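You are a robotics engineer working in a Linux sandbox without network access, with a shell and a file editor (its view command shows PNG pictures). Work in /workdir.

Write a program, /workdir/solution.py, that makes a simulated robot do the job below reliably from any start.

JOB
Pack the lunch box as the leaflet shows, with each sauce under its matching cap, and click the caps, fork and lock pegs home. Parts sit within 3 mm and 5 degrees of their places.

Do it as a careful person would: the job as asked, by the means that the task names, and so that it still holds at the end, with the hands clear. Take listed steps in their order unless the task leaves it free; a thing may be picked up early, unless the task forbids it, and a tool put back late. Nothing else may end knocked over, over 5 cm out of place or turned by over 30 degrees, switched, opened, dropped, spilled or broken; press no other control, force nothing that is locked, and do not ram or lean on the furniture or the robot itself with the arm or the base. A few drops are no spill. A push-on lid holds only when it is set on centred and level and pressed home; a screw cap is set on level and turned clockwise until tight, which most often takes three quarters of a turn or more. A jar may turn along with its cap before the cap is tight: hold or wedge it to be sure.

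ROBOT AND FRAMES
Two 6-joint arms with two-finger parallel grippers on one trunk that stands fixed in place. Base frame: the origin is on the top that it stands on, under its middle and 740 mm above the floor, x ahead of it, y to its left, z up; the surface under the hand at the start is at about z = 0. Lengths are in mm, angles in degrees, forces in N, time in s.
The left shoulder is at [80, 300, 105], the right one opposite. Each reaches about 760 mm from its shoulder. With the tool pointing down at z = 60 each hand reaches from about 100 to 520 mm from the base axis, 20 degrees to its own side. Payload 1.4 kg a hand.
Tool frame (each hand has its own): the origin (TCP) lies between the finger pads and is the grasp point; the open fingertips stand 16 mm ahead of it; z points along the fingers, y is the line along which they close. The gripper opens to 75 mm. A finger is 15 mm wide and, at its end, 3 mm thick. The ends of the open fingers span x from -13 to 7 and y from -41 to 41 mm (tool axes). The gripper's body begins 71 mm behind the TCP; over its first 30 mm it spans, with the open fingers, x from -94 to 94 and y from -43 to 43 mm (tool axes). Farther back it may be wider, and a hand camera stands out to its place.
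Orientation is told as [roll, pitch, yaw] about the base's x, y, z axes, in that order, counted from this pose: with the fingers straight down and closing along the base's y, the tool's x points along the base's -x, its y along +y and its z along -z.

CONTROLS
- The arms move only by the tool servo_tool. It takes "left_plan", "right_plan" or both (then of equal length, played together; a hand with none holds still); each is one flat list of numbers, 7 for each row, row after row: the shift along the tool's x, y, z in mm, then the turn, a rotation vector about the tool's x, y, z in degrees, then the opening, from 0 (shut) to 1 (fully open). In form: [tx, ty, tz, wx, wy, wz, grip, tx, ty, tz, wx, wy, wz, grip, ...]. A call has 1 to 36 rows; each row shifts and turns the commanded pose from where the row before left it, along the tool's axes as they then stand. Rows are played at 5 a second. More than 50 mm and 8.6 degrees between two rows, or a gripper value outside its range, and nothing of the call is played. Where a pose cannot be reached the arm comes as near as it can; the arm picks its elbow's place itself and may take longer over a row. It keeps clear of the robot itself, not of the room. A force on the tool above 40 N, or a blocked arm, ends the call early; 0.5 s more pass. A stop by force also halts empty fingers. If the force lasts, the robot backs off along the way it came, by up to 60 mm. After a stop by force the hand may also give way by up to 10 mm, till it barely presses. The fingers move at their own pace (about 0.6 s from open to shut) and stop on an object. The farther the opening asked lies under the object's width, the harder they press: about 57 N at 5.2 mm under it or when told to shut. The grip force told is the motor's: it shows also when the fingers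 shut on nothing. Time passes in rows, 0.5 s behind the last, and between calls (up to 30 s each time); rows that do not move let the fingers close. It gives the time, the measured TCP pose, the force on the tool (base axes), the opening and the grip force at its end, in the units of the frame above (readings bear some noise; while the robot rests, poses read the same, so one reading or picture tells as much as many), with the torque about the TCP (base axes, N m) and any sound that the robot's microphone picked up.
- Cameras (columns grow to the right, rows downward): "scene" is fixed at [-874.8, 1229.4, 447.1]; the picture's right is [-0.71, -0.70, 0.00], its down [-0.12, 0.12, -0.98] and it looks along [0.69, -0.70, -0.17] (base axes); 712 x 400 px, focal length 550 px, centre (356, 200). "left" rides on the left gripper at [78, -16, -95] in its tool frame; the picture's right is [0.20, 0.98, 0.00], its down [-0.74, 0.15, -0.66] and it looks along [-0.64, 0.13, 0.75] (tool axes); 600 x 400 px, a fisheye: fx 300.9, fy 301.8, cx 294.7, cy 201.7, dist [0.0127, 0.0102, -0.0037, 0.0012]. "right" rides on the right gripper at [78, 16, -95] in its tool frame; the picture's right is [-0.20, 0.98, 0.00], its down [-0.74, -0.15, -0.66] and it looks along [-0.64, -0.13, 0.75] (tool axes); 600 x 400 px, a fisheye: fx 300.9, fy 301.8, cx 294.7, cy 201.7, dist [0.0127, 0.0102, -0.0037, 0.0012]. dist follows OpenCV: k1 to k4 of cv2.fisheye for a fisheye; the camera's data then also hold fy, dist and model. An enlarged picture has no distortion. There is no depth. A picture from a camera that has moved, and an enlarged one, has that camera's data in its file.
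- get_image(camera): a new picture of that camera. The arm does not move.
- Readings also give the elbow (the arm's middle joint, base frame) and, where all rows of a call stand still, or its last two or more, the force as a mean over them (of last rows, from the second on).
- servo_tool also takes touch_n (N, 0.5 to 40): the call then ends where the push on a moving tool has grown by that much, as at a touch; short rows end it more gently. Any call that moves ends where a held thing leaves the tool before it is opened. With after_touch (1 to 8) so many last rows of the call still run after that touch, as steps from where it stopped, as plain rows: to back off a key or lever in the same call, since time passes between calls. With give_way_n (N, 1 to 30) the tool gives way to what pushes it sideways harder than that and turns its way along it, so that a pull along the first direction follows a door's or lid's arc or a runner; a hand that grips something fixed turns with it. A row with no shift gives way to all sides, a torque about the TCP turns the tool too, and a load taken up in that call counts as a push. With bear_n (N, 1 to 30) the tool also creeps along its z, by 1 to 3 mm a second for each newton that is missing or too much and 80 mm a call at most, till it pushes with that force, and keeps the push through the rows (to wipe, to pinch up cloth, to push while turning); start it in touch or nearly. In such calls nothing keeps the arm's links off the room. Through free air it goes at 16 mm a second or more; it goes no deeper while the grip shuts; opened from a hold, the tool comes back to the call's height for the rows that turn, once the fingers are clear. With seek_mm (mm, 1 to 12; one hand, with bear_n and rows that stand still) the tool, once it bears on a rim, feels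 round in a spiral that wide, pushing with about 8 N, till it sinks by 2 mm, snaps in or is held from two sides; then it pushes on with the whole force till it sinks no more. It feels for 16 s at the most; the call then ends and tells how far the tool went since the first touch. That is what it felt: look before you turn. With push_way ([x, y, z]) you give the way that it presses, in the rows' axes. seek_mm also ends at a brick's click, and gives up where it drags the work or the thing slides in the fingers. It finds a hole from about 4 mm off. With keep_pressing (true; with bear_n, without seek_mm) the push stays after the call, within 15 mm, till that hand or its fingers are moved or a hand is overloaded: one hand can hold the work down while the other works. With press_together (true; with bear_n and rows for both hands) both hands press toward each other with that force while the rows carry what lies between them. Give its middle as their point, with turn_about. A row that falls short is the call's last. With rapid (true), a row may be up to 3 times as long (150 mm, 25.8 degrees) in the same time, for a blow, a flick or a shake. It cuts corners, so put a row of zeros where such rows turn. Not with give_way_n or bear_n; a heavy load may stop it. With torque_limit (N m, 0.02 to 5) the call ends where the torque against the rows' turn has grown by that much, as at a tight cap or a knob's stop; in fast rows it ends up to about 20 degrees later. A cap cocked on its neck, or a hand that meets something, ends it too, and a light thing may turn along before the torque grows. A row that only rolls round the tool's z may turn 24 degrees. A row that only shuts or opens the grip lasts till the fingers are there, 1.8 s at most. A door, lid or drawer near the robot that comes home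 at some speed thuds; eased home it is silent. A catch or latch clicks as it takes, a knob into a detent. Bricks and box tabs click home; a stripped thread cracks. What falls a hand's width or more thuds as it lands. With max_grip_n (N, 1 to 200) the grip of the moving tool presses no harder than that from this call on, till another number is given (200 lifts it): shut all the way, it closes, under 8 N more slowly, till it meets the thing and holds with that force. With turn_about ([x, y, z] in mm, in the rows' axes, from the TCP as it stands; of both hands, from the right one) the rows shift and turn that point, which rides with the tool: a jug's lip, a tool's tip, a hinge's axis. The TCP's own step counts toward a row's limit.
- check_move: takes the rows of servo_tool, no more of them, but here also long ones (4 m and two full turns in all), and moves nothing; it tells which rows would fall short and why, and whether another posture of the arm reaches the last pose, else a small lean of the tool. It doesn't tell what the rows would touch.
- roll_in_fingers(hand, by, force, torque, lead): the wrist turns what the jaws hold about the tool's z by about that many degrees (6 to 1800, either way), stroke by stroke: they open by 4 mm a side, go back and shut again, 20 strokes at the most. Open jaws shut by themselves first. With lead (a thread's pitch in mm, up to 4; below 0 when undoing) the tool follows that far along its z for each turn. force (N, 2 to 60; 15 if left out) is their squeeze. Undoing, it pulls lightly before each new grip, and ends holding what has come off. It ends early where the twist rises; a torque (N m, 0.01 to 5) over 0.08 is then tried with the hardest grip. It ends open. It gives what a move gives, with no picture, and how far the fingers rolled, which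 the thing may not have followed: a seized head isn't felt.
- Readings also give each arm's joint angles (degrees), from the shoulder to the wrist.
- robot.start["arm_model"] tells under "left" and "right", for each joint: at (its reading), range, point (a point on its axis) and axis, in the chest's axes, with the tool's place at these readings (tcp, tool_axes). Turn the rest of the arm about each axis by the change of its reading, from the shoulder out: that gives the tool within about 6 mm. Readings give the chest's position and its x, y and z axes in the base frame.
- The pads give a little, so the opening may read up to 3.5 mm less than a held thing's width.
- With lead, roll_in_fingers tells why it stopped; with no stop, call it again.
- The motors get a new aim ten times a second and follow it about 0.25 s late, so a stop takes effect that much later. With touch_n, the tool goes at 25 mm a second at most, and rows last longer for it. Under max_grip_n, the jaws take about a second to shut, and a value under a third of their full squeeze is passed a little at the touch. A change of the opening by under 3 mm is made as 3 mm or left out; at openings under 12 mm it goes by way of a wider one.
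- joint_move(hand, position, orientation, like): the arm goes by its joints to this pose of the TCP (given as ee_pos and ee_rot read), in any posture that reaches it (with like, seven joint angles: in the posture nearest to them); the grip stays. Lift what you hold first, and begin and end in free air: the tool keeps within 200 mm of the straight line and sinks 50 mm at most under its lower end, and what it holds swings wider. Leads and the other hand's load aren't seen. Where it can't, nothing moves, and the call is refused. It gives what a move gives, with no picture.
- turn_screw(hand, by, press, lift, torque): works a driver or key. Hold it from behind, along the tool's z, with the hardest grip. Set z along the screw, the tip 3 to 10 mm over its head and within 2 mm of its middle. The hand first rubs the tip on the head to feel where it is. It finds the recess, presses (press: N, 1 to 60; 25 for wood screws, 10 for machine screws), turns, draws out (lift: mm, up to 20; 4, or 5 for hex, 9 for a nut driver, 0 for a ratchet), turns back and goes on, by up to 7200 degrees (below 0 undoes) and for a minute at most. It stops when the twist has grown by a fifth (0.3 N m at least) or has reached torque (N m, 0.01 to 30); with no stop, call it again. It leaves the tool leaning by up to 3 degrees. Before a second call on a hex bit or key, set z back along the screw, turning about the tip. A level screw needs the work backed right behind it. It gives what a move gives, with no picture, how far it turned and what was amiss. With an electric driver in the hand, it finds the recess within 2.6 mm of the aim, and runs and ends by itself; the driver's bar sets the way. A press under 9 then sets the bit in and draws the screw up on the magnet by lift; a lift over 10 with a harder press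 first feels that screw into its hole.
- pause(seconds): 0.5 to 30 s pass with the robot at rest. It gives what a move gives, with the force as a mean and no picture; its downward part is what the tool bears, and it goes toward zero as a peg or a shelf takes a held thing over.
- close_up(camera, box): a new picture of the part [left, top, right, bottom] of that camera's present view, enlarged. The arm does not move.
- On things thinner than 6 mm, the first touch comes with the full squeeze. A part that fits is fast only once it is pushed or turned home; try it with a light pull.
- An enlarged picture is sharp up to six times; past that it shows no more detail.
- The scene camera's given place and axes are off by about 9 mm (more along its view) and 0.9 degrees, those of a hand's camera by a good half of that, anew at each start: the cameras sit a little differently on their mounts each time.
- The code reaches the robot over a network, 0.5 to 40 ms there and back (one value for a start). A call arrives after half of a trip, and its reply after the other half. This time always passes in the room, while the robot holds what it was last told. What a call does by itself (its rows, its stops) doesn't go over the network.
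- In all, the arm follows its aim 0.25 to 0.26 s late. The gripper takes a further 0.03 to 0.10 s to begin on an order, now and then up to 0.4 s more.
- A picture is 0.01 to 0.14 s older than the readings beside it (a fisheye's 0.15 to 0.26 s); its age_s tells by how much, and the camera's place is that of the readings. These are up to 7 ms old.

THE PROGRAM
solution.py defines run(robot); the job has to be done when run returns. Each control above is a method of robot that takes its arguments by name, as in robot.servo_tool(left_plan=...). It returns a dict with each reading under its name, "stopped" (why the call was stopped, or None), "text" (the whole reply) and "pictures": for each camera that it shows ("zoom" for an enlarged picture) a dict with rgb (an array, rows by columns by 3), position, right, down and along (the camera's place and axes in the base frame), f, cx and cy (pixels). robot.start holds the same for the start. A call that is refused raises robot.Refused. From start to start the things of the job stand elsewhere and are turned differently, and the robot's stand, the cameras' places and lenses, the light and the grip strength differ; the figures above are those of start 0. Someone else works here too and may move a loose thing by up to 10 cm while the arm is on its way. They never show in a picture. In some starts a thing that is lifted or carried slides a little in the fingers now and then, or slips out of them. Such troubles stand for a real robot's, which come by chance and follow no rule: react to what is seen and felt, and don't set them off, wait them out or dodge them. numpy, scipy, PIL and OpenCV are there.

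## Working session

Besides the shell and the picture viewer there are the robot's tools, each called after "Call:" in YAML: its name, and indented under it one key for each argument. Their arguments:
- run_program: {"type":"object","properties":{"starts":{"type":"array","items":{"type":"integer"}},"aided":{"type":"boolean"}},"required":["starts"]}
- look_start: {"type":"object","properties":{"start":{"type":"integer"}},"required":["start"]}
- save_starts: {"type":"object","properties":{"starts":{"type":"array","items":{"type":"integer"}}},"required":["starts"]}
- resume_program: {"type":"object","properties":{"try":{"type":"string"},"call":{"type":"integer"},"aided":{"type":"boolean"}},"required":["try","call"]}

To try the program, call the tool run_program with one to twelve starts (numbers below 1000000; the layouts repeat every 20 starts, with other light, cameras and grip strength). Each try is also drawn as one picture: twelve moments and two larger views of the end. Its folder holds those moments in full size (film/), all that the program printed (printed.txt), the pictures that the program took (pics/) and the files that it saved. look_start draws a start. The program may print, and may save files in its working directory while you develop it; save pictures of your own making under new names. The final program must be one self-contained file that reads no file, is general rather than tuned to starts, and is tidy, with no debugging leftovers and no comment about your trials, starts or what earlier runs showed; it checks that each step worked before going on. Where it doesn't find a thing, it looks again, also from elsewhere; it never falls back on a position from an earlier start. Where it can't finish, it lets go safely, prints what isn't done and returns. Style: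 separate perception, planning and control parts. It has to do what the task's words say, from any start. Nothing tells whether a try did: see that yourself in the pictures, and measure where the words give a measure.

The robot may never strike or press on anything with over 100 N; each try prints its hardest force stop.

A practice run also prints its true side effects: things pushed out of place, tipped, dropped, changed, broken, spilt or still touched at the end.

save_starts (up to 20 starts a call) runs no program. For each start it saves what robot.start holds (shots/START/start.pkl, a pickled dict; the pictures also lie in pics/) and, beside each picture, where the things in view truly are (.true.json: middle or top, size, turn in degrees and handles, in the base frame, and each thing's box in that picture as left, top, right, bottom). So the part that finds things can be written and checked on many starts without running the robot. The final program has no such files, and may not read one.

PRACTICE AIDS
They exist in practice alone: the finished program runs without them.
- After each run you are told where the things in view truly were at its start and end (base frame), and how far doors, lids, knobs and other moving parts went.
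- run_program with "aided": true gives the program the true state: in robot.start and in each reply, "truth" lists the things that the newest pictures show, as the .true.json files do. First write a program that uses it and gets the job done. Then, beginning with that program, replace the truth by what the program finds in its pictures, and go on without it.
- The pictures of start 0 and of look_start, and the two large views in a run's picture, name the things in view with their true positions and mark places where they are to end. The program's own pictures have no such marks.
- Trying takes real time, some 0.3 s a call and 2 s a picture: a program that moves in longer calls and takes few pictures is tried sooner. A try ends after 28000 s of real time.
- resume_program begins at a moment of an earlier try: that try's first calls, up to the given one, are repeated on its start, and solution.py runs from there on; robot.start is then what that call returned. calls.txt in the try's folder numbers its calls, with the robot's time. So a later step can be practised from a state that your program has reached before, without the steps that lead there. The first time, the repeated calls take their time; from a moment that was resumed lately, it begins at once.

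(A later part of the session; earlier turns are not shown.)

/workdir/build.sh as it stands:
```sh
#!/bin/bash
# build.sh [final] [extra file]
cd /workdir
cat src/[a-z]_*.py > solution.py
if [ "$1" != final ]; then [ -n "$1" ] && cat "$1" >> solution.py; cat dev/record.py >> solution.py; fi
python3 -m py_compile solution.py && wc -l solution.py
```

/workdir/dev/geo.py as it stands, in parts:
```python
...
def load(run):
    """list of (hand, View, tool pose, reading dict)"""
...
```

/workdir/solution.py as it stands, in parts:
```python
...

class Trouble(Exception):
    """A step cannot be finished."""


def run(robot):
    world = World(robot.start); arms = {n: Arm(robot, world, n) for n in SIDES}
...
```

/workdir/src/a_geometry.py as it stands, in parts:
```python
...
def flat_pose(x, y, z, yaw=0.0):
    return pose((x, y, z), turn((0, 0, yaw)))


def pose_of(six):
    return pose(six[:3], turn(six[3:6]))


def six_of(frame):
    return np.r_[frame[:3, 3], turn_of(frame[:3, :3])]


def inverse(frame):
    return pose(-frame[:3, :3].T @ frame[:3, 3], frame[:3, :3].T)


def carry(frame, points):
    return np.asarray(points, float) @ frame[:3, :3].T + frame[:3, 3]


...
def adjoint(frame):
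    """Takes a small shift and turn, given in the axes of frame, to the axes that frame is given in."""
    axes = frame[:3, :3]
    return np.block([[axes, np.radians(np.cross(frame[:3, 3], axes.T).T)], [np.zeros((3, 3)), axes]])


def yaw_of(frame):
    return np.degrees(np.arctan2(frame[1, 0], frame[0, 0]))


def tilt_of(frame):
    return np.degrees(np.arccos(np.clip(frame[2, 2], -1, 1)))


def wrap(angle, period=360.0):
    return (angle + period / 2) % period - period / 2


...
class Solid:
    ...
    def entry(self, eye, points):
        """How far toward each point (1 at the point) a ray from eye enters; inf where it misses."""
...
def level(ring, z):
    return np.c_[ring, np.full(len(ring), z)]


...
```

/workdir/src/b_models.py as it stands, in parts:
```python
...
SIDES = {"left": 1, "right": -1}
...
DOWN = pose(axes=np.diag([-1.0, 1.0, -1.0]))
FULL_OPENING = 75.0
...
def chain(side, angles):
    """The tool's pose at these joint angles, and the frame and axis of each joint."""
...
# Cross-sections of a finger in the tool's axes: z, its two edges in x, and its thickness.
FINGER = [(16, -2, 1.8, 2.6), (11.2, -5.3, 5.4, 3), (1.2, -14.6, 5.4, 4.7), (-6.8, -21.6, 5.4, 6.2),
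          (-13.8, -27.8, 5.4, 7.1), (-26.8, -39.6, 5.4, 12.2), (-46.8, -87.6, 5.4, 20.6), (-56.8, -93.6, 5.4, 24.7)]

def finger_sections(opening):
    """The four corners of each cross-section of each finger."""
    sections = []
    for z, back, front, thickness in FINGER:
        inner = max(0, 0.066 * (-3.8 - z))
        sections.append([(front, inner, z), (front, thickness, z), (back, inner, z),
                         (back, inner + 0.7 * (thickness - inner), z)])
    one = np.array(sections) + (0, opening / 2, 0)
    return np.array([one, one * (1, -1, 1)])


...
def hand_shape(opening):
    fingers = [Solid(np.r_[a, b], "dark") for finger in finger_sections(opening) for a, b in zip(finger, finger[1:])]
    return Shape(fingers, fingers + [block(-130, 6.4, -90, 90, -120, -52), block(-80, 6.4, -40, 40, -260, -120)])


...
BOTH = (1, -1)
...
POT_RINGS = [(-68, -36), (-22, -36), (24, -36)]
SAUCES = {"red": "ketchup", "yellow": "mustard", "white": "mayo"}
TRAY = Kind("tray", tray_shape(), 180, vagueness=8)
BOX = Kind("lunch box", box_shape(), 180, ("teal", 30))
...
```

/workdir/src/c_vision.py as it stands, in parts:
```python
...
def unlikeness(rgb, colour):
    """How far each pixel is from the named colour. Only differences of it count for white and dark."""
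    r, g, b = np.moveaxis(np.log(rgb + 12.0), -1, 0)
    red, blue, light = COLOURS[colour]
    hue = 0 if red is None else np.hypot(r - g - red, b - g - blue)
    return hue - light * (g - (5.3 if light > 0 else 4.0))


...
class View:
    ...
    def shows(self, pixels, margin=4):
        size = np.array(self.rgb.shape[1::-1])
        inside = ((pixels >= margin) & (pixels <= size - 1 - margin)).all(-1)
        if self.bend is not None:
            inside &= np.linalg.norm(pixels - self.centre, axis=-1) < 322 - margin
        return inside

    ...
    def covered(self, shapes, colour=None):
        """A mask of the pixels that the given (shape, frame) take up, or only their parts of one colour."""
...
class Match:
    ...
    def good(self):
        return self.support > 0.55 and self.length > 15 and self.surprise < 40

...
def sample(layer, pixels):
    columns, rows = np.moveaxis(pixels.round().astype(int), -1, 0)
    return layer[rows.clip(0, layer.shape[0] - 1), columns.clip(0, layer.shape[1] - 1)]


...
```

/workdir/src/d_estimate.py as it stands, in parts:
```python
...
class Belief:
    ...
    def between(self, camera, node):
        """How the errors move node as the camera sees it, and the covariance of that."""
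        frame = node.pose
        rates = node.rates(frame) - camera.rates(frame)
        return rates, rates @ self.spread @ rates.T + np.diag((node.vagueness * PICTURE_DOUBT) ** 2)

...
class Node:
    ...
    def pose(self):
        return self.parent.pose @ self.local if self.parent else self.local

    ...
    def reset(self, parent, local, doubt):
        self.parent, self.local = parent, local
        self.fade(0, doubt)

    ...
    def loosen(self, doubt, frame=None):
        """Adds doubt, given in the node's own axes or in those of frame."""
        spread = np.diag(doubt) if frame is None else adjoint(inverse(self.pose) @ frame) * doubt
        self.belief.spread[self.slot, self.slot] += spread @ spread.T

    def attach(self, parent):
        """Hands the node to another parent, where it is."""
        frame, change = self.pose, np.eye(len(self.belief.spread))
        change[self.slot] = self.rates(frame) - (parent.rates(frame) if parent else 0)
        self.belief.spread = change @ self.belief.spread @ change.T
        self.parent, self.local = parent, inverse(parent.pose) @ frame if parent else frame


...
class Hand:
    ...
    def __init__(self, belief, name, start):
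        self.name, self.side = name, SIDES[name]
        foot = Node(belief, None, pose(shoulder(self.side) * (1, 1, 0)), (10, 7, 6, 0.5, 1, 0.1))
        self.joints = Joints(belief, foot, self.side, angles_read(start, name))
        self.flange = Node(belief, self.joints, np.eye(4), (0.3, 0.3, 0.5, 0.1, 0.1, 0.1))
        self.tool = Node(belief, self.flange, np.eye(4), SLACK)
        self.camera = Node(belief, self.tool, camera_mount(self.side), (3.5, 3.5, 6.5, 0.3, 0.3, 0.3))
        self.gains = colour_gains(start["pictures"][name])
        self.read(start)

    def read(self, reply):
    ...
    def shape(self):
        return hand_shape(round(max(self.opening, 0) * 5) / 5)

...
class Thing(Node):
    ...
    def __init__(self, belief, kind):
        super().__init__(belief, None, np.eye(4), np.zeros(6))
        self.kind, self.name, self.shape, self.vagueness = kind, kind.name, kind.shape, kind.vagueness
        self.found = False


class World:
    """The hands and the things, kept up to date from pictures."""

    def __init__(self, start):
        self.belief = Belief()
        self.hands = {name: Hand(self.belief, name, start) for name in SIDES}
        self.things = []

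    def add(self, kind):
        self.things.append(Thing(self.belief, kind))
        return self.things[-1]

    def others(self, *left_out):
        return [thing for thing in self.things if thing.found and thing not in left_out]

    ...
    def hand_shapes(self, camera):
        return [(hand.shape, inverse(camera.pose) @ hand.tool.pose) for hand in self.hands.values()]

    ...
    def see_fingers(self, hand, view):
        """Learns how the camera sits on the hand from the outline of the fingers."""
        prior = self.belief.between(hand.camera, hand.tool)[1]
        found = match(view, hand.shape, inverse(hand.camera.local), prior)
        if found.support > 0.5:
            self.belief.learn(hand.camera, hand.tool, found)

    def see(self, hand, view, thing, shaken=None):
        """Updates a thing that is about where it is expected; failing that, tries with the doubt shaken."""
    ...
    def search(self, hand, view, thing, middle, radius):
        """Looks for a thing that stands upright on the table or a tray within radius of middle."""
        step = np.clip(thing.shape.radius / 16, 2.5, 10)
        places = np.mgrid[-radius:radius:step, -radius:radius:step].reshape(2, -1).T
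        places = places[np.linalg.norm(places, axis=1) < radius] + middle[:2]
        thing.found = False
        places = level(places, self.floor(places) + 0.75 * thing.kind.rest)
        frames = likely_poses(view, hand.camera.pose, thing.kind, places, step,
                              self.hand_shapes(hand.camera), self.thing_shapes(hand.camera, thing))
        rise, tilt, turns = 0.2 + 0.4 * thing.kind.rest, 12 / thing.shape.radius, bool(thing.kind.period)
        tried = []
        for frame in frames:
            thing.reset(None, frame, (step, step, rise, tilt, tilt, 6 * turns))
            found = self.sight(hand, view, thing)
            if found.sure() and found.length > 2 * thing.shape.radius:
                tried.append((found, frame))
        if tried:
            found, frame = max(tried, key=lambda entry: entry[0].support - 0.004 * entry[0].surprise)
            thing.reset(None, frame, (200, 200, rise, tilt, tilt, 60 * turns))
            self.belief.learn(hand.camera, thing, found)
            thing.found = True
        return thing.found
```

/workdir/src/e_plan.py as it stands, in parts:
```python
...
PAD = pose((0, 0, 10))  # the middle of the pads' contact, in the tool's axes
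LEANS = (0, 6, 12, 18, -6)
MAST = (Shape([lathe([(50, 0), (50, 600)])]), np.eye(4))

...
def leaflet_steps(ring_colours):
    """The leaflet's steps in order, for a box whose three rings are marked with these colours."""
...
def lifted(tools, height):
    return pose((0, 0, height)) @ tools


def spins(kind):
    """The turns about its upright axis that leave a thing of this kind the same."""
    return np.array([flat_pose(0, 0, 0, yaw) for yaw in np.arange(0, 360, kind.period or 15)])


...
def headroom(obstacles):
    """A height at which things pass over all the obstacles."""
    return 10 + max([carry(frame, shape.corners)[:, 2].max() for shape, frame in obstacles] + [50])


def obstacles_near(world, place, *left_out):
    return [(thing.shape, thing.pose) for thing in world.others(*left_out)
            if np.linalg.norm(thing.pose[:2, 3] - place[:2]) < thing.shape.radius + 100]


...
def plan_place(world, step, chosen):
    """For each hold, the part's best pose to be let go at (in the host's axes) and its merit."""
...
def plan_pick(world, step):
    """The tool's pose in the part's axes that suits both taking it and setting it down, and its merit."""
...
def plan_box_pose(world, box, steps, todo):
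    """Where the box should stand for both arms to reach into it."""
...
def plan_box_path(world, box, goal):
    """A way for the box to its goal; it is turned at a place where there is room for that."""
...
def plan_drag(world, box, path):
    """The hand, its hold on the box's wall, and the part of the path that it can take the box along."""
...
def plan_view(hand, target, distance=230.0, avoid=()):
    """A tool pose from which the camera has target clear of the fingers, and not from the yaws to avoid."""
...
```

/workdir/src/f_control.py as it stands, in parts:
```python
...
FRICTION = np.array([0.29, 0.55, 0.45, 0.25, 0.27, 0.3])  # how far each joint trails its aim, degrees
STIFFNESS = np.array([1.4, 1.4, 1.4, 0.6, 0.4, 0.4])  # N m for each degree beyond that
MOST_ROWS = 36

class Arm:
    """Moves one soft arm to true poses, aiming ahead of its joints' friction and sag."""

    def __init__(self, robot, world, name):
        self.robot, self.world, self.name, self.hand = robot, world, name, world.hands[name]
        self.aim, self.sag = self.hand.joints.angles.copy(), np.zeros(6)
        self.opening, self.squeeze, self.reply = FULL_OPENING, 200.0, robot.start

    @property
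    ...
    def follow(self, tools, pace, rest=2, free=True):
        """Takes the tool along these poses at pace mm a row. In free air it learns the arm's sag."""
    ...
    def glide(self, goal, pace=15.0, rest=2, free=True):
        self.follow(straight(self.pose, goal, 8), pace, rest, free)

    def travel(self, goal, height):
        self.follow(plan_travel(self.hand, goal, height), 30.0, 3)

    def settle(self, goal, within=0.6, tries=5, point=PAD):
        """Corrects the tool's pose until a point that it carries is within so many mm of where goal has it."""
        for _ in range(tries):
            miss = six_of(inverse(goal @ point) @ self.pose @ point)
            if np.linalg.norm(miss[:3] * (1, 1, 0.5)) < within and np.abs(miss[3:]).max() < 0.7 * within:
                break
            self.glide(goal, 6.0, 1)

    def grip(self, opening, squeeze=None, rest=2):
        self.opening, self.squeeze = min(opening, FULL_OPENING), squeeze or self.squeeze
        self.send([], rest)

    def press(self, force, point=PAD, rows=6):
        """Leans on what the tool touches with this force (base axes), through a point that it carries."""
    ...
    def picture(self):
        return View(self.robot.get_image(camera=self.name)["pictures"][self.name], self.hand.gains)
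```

```bash
cd /workdir && wc -l src/*.py && cd dev && cat > x1.py <<'E'
from lib import *
L,N=pickle.load(open('../runs/012_start0/log.pkl','rb'))
print(L[-1][2]['text'][:900])
X=[];Y=[];last=None
for i,a,k in N:
    if a[0]=='send': last=k
    if a[0]=='press' and 'left_mean force' in L[i][2]:
        r=L[i][2];T,J=chain(1,last['q']);F=np.array(r['left_mean force']);M=np.array(r['left_wrist_torque'])
        tau=[-f[:3,:3]@ax@(M+np.cross((T[:3,3]-f[:3,3])/1000,F)) for f,ax in J];lag=last['aim']-last['q']-last['sag']
        X.append(lag);Y.append(tau);print(a[1],lag,np.array(tau))
X=np.array(X);Y=np.array(Y)
for j in range(6): print(j,np.polyfit(X[:,j],Y[:,j],1))
E
python3 x1.py
```

```text
  172 src/a_geometry.py
  209 src/b_models.py
  267 src/c_vision.py
  239 src/d_estimate.py
  260 src/e_plan.py
   95 src/f_control.py
    4 src/g_job.py
 1246 total
time_s: 123.9
left_ee_pos: [137.2, 17.9, 19.0]
left_ee_rot: [1.5, 1.1, -127.4]
left_force: [-0.4, -0.4, 23.1]
left_wrist_torque: [-0.1, 0.14, 0.01]
left_width: 0.0
left_finger_force: 43.6
left_joint angles: [81.9, 15.1, 0.0, 112.4, 52.2, 91.8, -45.6]
left_elbow: [72.9, 212.0, 360.2]
left hand out of reach, approached as far as the arm can: row 5 (row 5: the arm would meet the robot's body; short by 5.0 mm and 1.0 degrees)
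right_ee_pos: [397.7, -295.7, 120.6]
right_ee_rot: [0.4, 1.5, -0.1]
right_force: [-0.6, 0.1, 0.0]
right_wrist_torque: [0.01, 0.01, 0.01]
right_width: 75.0
right_finger_force: 0.0
right_joint angles: [0.4, 26.2, 0.0, 73.5, 81.8, 89.6, 0.5]
right_elbow: [196.9, -299.0, 342.0]
left joints allow a turn about the tool's z of: [0.0, -120.0]
chest position: [-0.0, -0.1, 105.0]
chest axes: [[1.0, 0.0, 0.0001], [0.0, 1.0, 0.0], [-0.0001, 0.0, 1.0]]
(0, 0, -5) [ 0.    1.25  1.17 -0.64 -0.03  0.08] [-0.1   1.14  0.98 -0.18  0.08 -0.03]
(0, 0, -10) [ 0.    2.    1.83 -0.93  0.11  0.04] [-0.15  2.17  2.14 -0.15  0.13 -0.03]
(0, 0, -20) [ 0.    3.39  3.2  -1.56  0.23  0.09] [ 0.04  4.3   4.29 -0.33  0.01  0.02]
(4, 0, -20) [-0.73  3.28  2.93 -2.5   2.07 -0.39] [-0.59  4.03  3.69 -0.45  0.44 -0.05]
(-4, 0, -20) [ 0.74  3.58  3.67 -1.07 -1.29  0.62] [ 0.59  4.78  4.59 -0.31 -0.35  0.08]
(0, 4, -20) [-0.27  3.83  4.06  0.06  1.06 -0.12] [-0.35  4.89  4.98 -0.03  0.29  0.01]
(0, -4, -20) [ 0.54  3.17  2.47 -3.26 -0.49  0.44] [ 0.36  3.75  3.2  -0.66 -0.17  0.05]
(0, 0, -30) [ 0.    4.63  4.39 -2.75  0.43  0.19] [ 0.05  5.84  5.63 -0.45  0.02  0.03]
(0, 0, -10) [ 0.04  2.25  2.13 -1.1   0.22  0.14] [-0.01  2.89  2.88 -0.1   0.05 -0.01]
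(0, 0, -5) [ 0.    1.57  1.1  -0.36 -0.58  0.13] [-0.06  1.92  1.53 -0.11 -0.15 -0.01]
(0, 0, -10) [ 0.    2.42  1.91 -0.63 -1.09  0.06] [ 0.03  2.96  2.29 -0.19 -0.31 -0.02]
(0, 0, -20) [ 0.    4.26  3.43 -1.12 -1.97  0.11] [-0.21  5.97  4.85 -0.14 -0.49  0.01]
(4, 0, -20) [-1.1   4.3   3.31 -1.41 -0.13 -0.52] [-1.09  5.84  4.58 -0.29  0.   -0.05]
(-4, 0, -20) [ 0.72  4.36  3.7  -1.04 -3.86  0.51] [ 0.25  5.69  4.44 -0.35 -0.71  0.01]
(0, 4, -20) [-0.39  4.64  4.05  0.83 -2.01  0.62] [-0.76  6.25  5.51  0.19 -0.29  0.09]
(0, -4, -20) [ 0.44  4.    2.89 -2.9  -2.42 -0.46] [-0.12  5.18  3.77 -0.56 -0.45 -0.08]
0 [ 0.79 -0.13]
1 [ 1.45 -0.57]
2 [ 1.36 -0.21]
3 [ 0.18 -0.03]
4 [0.2 0. ]
5 [ 0.12 -0.01]
```

```bash
cd /workdir && python3 - <<'E'
p='/workdir/src/b_models.py';s=open(p).read()
a=s.index('FINGER = [');b=s.index('def finger_sections')
s=s[:a]+'''FINGER = [(16, -4, 4.4, 2.8), (15, -5.3, 5.4, 3), (5, -14.6, 5.4, 4.7), (-3, -21.6, 5.4, 6.2),
          (-10, -27.8, 5.4, 7.1), (-23, -39.6, 5.4, 12.2), (-43, -87.6, 5.4, 20.6), (-53, -93.6, 5.4, 24.7)]


'''+s[b:]
s=s.replace("max(0, 0.066 * (-3.8 - z))","max(0, -0.066 * z)").replace("-120, -52)","-120, -48)")
open(p,'w').write(s)
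p='/workdir/src/d_estimate.py';s=open(p).read()
s=s.replace("(0.3, 0.3, 0.5, 0.1, 0.1, 0.1)","(0.3, 0.3, 2.5, 0.1, 0.1, 0.1)")
s+='''
    def read_marks(self, hand, view, box):
        """The colours that mark the three rings, or None. Turns the box's frame so that they lie at -y."""
        camera = inverse(box.pose) @ hand.camera.pose
        hidden = view.covered(self.hand_shapes(hand.camera))
        for way in BOTH:
            spots = level(way * np.array(POT_RINGS), 4.5)
            pixels = view.pixels(carry(inverse(camera), spots))
            blocked = np.min([solid.entry(camera[:3, 3], spots) for solid in box.shape.bulk], axis=0) < 1
            if (view.shows(pixels) & ~sample(hidden, pixels) & ~blocked).all():
                rgb = sample(view.rgb, pixels)
                colours = min(itertools.permutations(SAUCES), key=lambda order: sum(map(unlikeness, rgb, order)))
                if all(unlikeness(pixel, colour) < unlikeness(pixel, "teal") for pixel, colour in zip(rgb, colours)):
                    box.spin(90 - 90 * way)
                    return colours
        return None
'''
s=s.replace('''        self.found = False


class World''','''        self.found = False

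    def spin(self, yaw):
        """Turns the frame of a thing that looks the same either way, and carries nothing."""
        change = np.eye(len(self.belief.spread))
        change[self.slot, self.slot] = adjoint(flat_pose(0, 0, 0, -yaw))
        self.belief.spread = change @ self.belief.spread @ change.T
        self.local = self.local @ flat_pose(0, 0, 0, yaw)


class World''')
s=s.replace("        thing.found = False\n        places = level","        former, thing.found = yaw_of(thing.pose), False\n        places = level")
s=s.replace("""        tried = []
        for frame in frames:
""","""        tried = []
        for frame in frames:
            if thing.kind.period == 180 and abs(wrap(yaw_of(frame) - former)) > 90:
                frame = frame @ flat_pose(0, 0, 0, 180)
""")
s=s.replace("""        if tried:
            found, frame = max(""","""        thing.reset(None, before, np.zeros(6))
        if tried:
            found, frame = max(""").replace("former, thing.found = yaw_of(thing.pose), False","before, thing.found = thing.pose, False").replace("yaw_of(frame) - former","yaw_of(frame) - yaw_of(before)")
open(p,'w').write(s)
p='/workdir/src/f_control.py';s=open(p).read()
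s=s.replace("[1.4, 1.4, 1.4, 0.6, 0.4, 0.4]","[1.4, 1.4, 1.4, 0.175, 0.175, 0.175]")
s=s.replace('''class Arm:''','''class Trouble(Exception):
    """Something did not go as planned."""


class Arm:''')
open(p,'w').write(s)
p='/workdir/src/e_plan.py';s=open(p).read()
s=s.replace("[(50, 0), (50, 600)]","[(65, 0), (65, 600)]")
open(p,'w').write(s)
E
cat > src/g_job.py <<'E'


# ======================================================================================
# The job
# ======================================================================================

NUDGED = (0.7, 0.7, 0, 0, 0, 0.4)  # doubt that the box gains when something is put into it
PUSHED = (6, 6, 0.3, 0.3, 0.3, 4)  # doubt about a standing thing that is not quite where it was
GRIPPED = (1, 0.5, 1, 0.7, 1.5, 0.7)  # doubt about a part in the fingers, in the tool's axes
CARRIED = (0.3, 0.1, 0.3, 0.2, 0.5, 0.2)
SLID = (5, 1, 5, 2, 8, 2)
SEATED = (1.5, 1.5, 1.5, 1.5, 1.5, 1)


class Packer:
    """Finds the things, brings the box within reach of both arms and works through the leaflet."""

    def __init__(self, robot):
        self.world = World(robot.start)
        self.arms = {name: Arm(robot, self.world, name) for name in SIDES}
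        self.box, self.steps, self.done, self.at_work = self.world.add(BOX), [], [], None

    # ---- Moving about ----

    def height(self, arm):
        """The height at which the tool, and what it holds, passes over everything."""
        held = [thing for thing in self.world.others() if thing.parent is arm.hand.tool]
        below = max([arm.pose[2, 3] - thing.pose[2, 3] for thing in held] + [22])
        return max(headroom([(thing.shape, thing.pose) for thing in self.world.others(*held)]), 76) + below

    def use(self, name):
        """Gives the middle of the table to one arm; the other goes to its own side."""
        if self.at_work and self.at_work.name != name:
            self.park(self.at_work)
        self.at_work = self.arms[name]
        return self.at_work

    def park(self, arm):
        arm.travel(flat_pose(240, 310 * arm.hand.side, 155) @ DOWN, self.height(arm))

    def view_of(self, arm, target, yaws, distance=230.0):
        """A picture of target, from another side than those in the list yaws."""
        tool, yaw = plan_view(arm.hand, np.asarray(target, float), distance, yaws)
        yaws.append(yaw)
        arm.opening = FULL_OPENING
        arm.travel(tool, self.height(arm))
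        return arm.picture()

    # ---- Finding things ----

    def calibrate(self, arm):
        self.park(arm)
        for opening in (FULL_OPENING, 42, 14):
            arm.grip(opening, rest=3)
            self.world.see_fingers(arm.hand, arm.picture())

    def survey_box(self, arm, colours):
        """Looks at the box from several sides, which also shows the arm's errors. Gives the rings' colours."""
        yaws, sightings = [], 0
        for x, y in [(310, 0), (300, 70), (300, -70), (380, 0), (230, 0), (310, 0), (310, 0)]:
            target = self.box.pose[:3, 3] + (0, 0, 40) if self.box.found else (x, y, 40)
            view = self.view_of(arm, target, yaws, 250)
            if self.observe(arm, view, self.box, target, 220):
                sightings += 1
                colours = colours or self.world.read_marks(arm.hand, view, self.box)
            if sightings >= 3 and colours:
                break
        return colours

    def survey(self, arm, things):
        """Looks over the arm's side of the table until the things are found."""
        yaws = []
        for count, (x, y) in enumerate([(270, 310), (380, 300), (280, 220), (290, 420), (390, 190), (400, 420), (200, 310)]):
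            target = (x, y * arm.hand.side, 20)
            view = self.view_of(arm, target, yaws[-1:], 250)
            for thing in things:
                if thing.found:
                    seen = self.world.see(arm.hand, view, thing)
                    thing.found = seen.good() or seen.length < seen.support * 2 * thing.shape.radius or seen.support == 0 == seen.surprise
                if not thing.found:
                    self.world.search(arm.hand, view, thing, target, 220)
            if count and all(thing.found for thing in things):
                break

    def observe(self, arm, view, thing, middle=None, radius=135):
        """Updates a standing thing from a picture, searching for it if it has been moved."""
        if thing.found and self.world.see(arm.hand, view, thing, (PUSHED,)).good():
            return True
        return self.world.search(arm.hand, view, thing, thing.pose[:3, 3] if middle is None else middle, radius)

    def find(self, arm, thing):
        """Looks for a lost thing where it last was, and then all around."""
        yaws, last = [], thing.pose[:3, 3] * (1, 1, 0) + (0, 0, 25)
        around = [(x, y * arm.hand.side, 25) for y in (300, 130, -20, 430) for x in (250, 380)]
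        for target in ([last, last] if last[:2].any() else []) + around:
            if self.observe(arm, self.view_of(arm, target, yaws[-1:]), thing, target, 200):
                return
        raise Trouble(f"the {thing.name} was not found")

    # ---- Bringing the box within reach ----

    def bring_box(self, todo):
        goal = plan_box_pose(self.world, self.box, self.steps, todo)
        for _ in range(7):
            miss = six_of(inverse(goal) @ self.box.pose)
            print('box', self.box.pose[:2, 3].round(), round(yaw_of(self.box.pose)), 'goal', goal[:2, 3], round(yaw_of(goal)))
            if np.linalg.norm(miss[:2]) < 14 and abs(miss[5]) < 7:
                return
            plan = plan_drag(self.world, self.box, plan_box_path(self.world, self.box, goal))
            if plan is None:
                return
            self.drag(self.use(plan[0]), *plan[1:])

    def drag(self, arm, hold, path):
        """Pinches the box's wall and slides the box along the path."""
        box = self.box
        if not self.approach(arm, box, hold, 24):
            return self.find(arm, box)
        arm.grip(0, 40)
        start = box.pose
        hold = inverse(start) @ arm.pose
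        arm.follow(lifted(np.r_[start[None], path] @ hold, 4), 14, 1, free=False)
        arm.glide(path[-1] @ hold, 6, 2, free=False)
        arm.glide(arm.pose, rest=1, free=False)
        arm.grip(24)
        there = arm.pose @ inverse(hold)
        box.reset(None, flat_pose(*there[:2, 3], 0, yaw_of(there)), (5, 5, 0.2, 0.1, 0.1, 3))
        arm.glide(lifted(arm.pose, 28), rest=0)
        arm.opening = FULL_OPENING
        arm.glide(lifted(arm.pose, 14), rest=3)
        if not self.observe(arm, arm.picture(), box):
            self.find(arm, box)

    # ---- Taking a part ----

    def approach(self, arm, thing, hold, opening):
        """Brings the open fingers round a thing, looking on the way. False if it is not where it was."""
        planned = thing.pose
        arm.opening = FULL_OPENING
        arm.travel(lifted(planned @ hold, 42), self.height(arm))
        for rise in (22, 0):
            if not self.observe(arm, arm.picture(), thing):
                return False
            moved = six_of(inverse(planned) @ thing.pose)
            if np.linalg.norm(moved[:3]) > 15 or abs(moved[5]) > 10:
                return False
            arm.opening = opening
            if rise:
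                arm.glide(lifted(thing.pose @ hold, rise), 10, 3)
        arm.settle(lifted(thing.pose @ hold, 20), 1.0)
        arm.glide(lifted(thing.pose @ hold, 5), 8, 1)
        arm.glide(thing.pose @ hold, 4, 1)
        arm.settle(thing.pose @ hold, 0.8, 3)
        return True

    def check_hold(self, arm, step):
        if abs(arm.hand.opening - step.width) > 6:
            step.part.attach(None)
            step.part.found = False
            raise Trouble(f"the {step.part.name} is not in the fingers")

    def pick(self, arm, step):
        part = step.part
        for _ in range(4):
            if not part.found:
                self.find(arm, part)
            hold, rating = plan_pick(self.world, step)
            if self.approach(arm, part, hold, step.width + 12):
                break
        else:
            raise Trouble(f"the {part.name} could not be approached")
        miss = six_of(inverse(hold @ PAD) @ inverse(part.pose) @ arm.pose @ PAD)
        arm.grip(0, step.squeeze)
        print(f'{part.name}: merit {rating:.2f} yaw {yaw_of(arm.pose @ DOWN):.0f} lean {tilt_of(arm.pose @ DOWN):.0f} miss', miss.round(1), 'width', arm.hand.opening)
        self.check_hold(arm, step)
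        part.reset(arm.hand.tool, inverse(hold @ PAD @ pose_of(miss * (1, 0, 1, 0, 1, 0)) @ inverse(PAD)), np.zeros(6))
        part.loosen(GRIPPED, arm.pose @ PAD)
        arm.glide(lifted(arm.pose, 25), 8, 0, free=False)
        self.check_hold(arm, step)

    # ---- Putting it in ----

    def watch(self, arm, step):
        """Looks at the held part and at what it goes onto."""
        self.check_hold(arm, step)
        view, part = arm.picture(), step.part
        part.loosen(CARRIED, arm.pose @ PAD)
        held = self.world.see(arm.hand, view, part, (SLID, arm.pose @ PAD))
        box = self.world.see(arm.hand, view, self.box, (PUSHED,))
        if step.host is not self.box:
            self.world.see(arm.hand, view, step.host)
        sd = np.sqrt(np.diag(self.world.belief.between(step.host, part)[1]))
        print(f'   see {held.support:.2f}/{held.length:.0f} {box.support:.2f}/{box.length:.0f} chg', held.change.round(1), 'off', six_of(inverse(step.host.pose @ self.seat) @ part.pose).round(1), 'sd', sd.round(1))

    def place(self, arm, step):
        part = step.part
        seats, ratings = plan_place(self.world, step, inverse(part.local)[None])
        self.seat = seats[0]

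        def tool(rise):
            return lifted(step.host.pose @ seats[0] @ inverse(part.local), rise)

        def offset():
            return six_of(inverse(step.host.pose @ seats[0]) @ part.pose)

        obstacles = obstacles_near(self.world, tool(0)[:3, 3], part)
        clear = headroom(obstacles) - (step.host.pose @ step.seat)[2, 3]
        arm.travel(tool(clear), self.height(arm))
        self.watch(arm, step)
        arm.settle(tool(clear - 2), 1.0, point=part.local)
        for attempt in range(4):
            gate = step.guide + 4
            self.lower(arm, tool, gate)
            for _ in range(3):
                arm.grip(0, rest=2)
                self.watch(arm, step)
                if np.linalg.norm(offset()[:2]) < 0.7 and np.abs(offset()[3:5]).max() < 1:
                    break
                arm.settle(tool(gate), 0.5, point=part.local)
            self.lower(arm, tool, -2)
            print('   down', offset().round(1), arm.reply[arm.name + '_force'])
            if offset()[2] < (step.guide - 1 if step.push else 2):
                break
            arm.glide(tool(gate + 4), 8, 2, free=False)
            self.box.loosen(NUDGED)
        if step.push:
            for force in (0.6 * step.push, step.push, 1.5 * step.push):
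                arm.press(np.array([0, 0, -force]), part.local)
                print('   press', force, offset().round(1), arm.reply[arm.name + '_force'], arm.clicked)
                if arm.clicked:
                    break
        arm.glide(arm.pose, rest=1, free=False)
        arm.grip(step.width + 6)
        spin = max(spins(step.kind), key=lambda spin: np.trace(inverse(step.seat @ spin) @ seats[0]))
        part.reset(step.host, step.seat @ spin, SEATED if step.kind.period else np.multiply(SEATED, (1, 1, 1, 1, 1, 0)))
        self.box.loosen(NUDGED)
        arm.glide(lifted(arm.pose, max(self.height(arm) - arm.pose[2, 3] - 8, 25)), 10, 0, free=False)
        arm.opening = FULL_OPENING
        arm.glide(lifted(arm.pose, 8), 10, 3)
        view = arm.picture()
        self.world.see(arm.hand, view, self.box, (PUSHED,))
        seen = self.world.see(arm.hand, view, part, (2 * np.array(SEATED),))
        print(f'   set {seen.support:.2f}/{seen.length:.0f}', six_of(inverse(step.seat @ spin) @ part.local).round(1))

    def lower(self, arm, tool, rise):
        """Lowers the held part in short moves to so far above its seat, or until something stops it."""
        now = arm.pose[2, 3] - tool(0)[2, 3]
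        for aim in np.linspace(now, rise, int(abs(now - rise) / 9) + 2)[1:]:
            arm.glide(tool(aim), 5, 1, free=aim > 1)
            if arm.pose[2, 3] - tool(aim)[2, 3] > 4:
                break

    # ---- The whole ----

    def prepare(self):
        colours = None
        for arm in self.arms.values():
            self.calibrate(arm)
        for name in SIDES:
            colours = self.survey_box(self.use(name), colours)
        if not colours:
            raise Trouble("the open box with its marked rings was not found")
        self.steps, things = leaflet_steps(colours), {BOX: self.box}
        for step in self.steps:
            step.part, step.host = self.world.add(step.kind), things[step.onto]
            things[step.kind] = step.part
        for name in reversed(SIDES):
            parts = sorted((step.part for step in self.steps if step.hand == name), key=lambda part: -part.shape.radius)
            self.survey(self.use(name), [self.world.add(TRAY)] + parts)
        print(colours, 'missing', [thing.name for thing in self.world.things if not thing.found])

    def pack(self):
        self.prepare()
        self.bring_box(self.steps)
        for step in self.steps:
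            arm = self.use(step.hand)
            self.pick(arm, step)
            self.place(arm, step)
        self.park(self.at_work)


def run(robot):
    Packer(robot).pack()
E
cat >> dev/record.py <<'E'
np.set_printoptions(suppress=True, linewidth=200)
E
./build.sh
```

```text
1592 solution.py
```

Call:
run_program:
  starts: [0]
  aided: true

```text
start 0: the program ran to its end; ended at 307 s after 117 calls; force stops 0; side effects: lunch wrap is still touched; picture: runs/013_start0/film.png
truly, at the start (base frame, mm): lunch box middle [342.0, 25.0, 33.0], turned 97.0 degrees; ice pack middle [410.0, 371.0, 12.0], turned -88.0 degrees; rolled lettuce wrap middle [340.0, 368.0, 20.0], turned -88.0 degrees; long divider middle [281.0, 354.0, 30.0], turned -88.0 degrees; short divider middle [285.0, 219.0, 30.0], turned -88.0 degrees; ketchup pot middle [226.0, 347.0, 26.0], turned -88.0 degrees; mustard pot middle [228.0, 277.0, 26.0], turned -88.0 degrees; mayo pot middle [223.0, 417.0, 26.0], turned -88.0 degrees; mini shaker middle [229.0, 207.0, 29.0], turned -88.0 degrees; lunch box lid middle [359.0, -229.0, 20.0], turned -92.0 degrees; red pot cap middle [294.0, -372.0, 10.0], turned -92.0 degrees; yellow pot cap middle [430.0, -376.0, 10.0], turned -92.0 degrees; white pot cap middle [362.0, -374.0, 10.0], turned -92.0 degrees; lunch fork middle [236.0, -216.0, 17.0], turned -92.0 degrees; lock peg middle [415.0, 224.0, 19.0], turned -88.0 degrees; lock peg middle [350.0, 221.0, 19.0], turned -88.0 degrees
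truly, at the end (base frame, mm): lunch box middle [194.0, 20.0, 33.0], turned 90.0 degrees; ice pack middle [152.0, 20.0, 12.0], turned -90.0 degrees; rolled lettuce wrap middle [340.0, 368.0, 20.0], turned -88.0 degrees; long divider middle [281.0, 354.0, 30.0], turned -88.0 degrees; short divider middle [285.0, 219.0, 30.0], turned -88.0 degrees; ketchup pot middle [226.0, 347.0, 26.0], turned -88.0 degrees; mustard pot middle [228.0, 277.0, 26.0], turned -88.0 degrees; mayo pot middle [223.0, 417.0, 26.0], turned -88.0 degrees; mini shaker middle [229.0, 207.0, 29.0], turned -88.0 degrees; lunch box lid middle [359.0, -229.0, 20.0], turned -92.0 degrees; red pot cap middle [294.0, -372.0, 10.0], turned -92.0 degrees; yellow pot cap middle [430.0, -376.0, 10.0], turned -92.0 degrees; white pot cap middle [362.0, -374.0, 10.0], turned -92.0 degrees; lunch fork middle [236.0, -216.0, 17.0], turned -92.0 degrees; lock peg middle [415.0, 224.0, 19.0], turned -88.0 degrees; lock peg middle [351.0, 222.0, 19.0], turned -88.0 degrees
('red', 'yellow', 'white') missing ['short divider']
box [339.  26.] 96 goal [190.  20.] 90
box [189.  21.] 90 goal [190.  20.] 90
ice pack: merit 0.80 yaw -88 lean 0 miss [ 0.5 -0.4  0.4  0.  -0.1  0.2] width 29.6
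   see 0.97/149 0.99/421 chg [-0.4 -0.  -0.   0.6  0.7  0.1] off [ 1.7 -9.2 68.5  0.6  0.9  0.2] sd [0.3 0.2 0.5 0.5 0.5 0.1]
   see 0.92/139 1.00/237 chg [-0.   0.1 -0.3  0.3  0.1  0.1] off [-0.3 -1.7  9.4  0.2  0.3  0.5] sd [0.2 0.2 0.4 0.4 0.4 0.1]
   see 0.89/136 1.00/238 chg [-0.3  0.1  0.2  0.   0.   0.1] off [-1.1 -0.8  9.6  0.1 -0.1  0.2] sd [0.2 0.2 0.4 0.4 0.4 0.1]
   see 0.95/144 0.99/233 chg [ 0.2  0.1 -0.2  0.   0.2  0. ] off [ 0.2 -1.2  8.9 -0.1  0.3  0. ] sd [0.2 0.2 0.4 0.4 0.4 0.1]
   down [-0.3 -0.1 -0.5 -0.1 -0.   0.1] [-0.2, -0.7, 1.9]
   set 0.73/249 [-0.9  0.7 -0.1 -0.5 -0.5 -0.3]
wrap: merit 1.25 yaw 93 lean 0 miss [-0.2 -0.3 -0.5 -0.1 -0.  -0.4] width 29.4
Traceback (most recent call last):
  File "solution.py", line 1589, in run
    try: _run(Recorder(robot))
         ~~~~^^^^^^^^^^^^^^^^^
  File "solution.py", line 1555, in run
    Packer(robot).pack()
    ~~~~~~~~~~~~~~~~~~^^
  File "solution.py", line 1549, in pack
    self.pick(arm, step)
    ~~~~~~~~~^^^^^^^^^^^
  File "solution.py", line 1447, in pick
    self.check_hold(arm, step)
    ~~~~~~~~~~~~~~~^^^^^^^^^^^
  File "solution.py", line 1432, in check_hold
    raise Trouble(f"the {step.part.name} is not in the fingers")
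<run_path>.Trouble: the wrap is not in the fingers
Traceback (most recent call last):
  File "solution.py", line 1589, in run
    try: _run(Recorder(robot))
         ~~~~^^^^^^^^^^^^^^^^^
  File "solution.py", line 1555, in run
    Packer(robot).pack()
    ~~~~~~~~~~~~~~~~~~^^
  File "solution.py", line 1549, in pack
    self.pick(arm, step)
    ~~~~~~~~~^^^^^^^^^^^
  File "solution.py", line 1447, in pick
    self.check_hold(arm, step)
    ~~~~~~~~~~~~~~~^^^^^^^^^^^
  File "solution.py", line 1432, in check_hold
    raise Trouble(f"the {step.part.name} is not in the fingers")
<run_path>.Trouble: the wrap is not in the fingers
```

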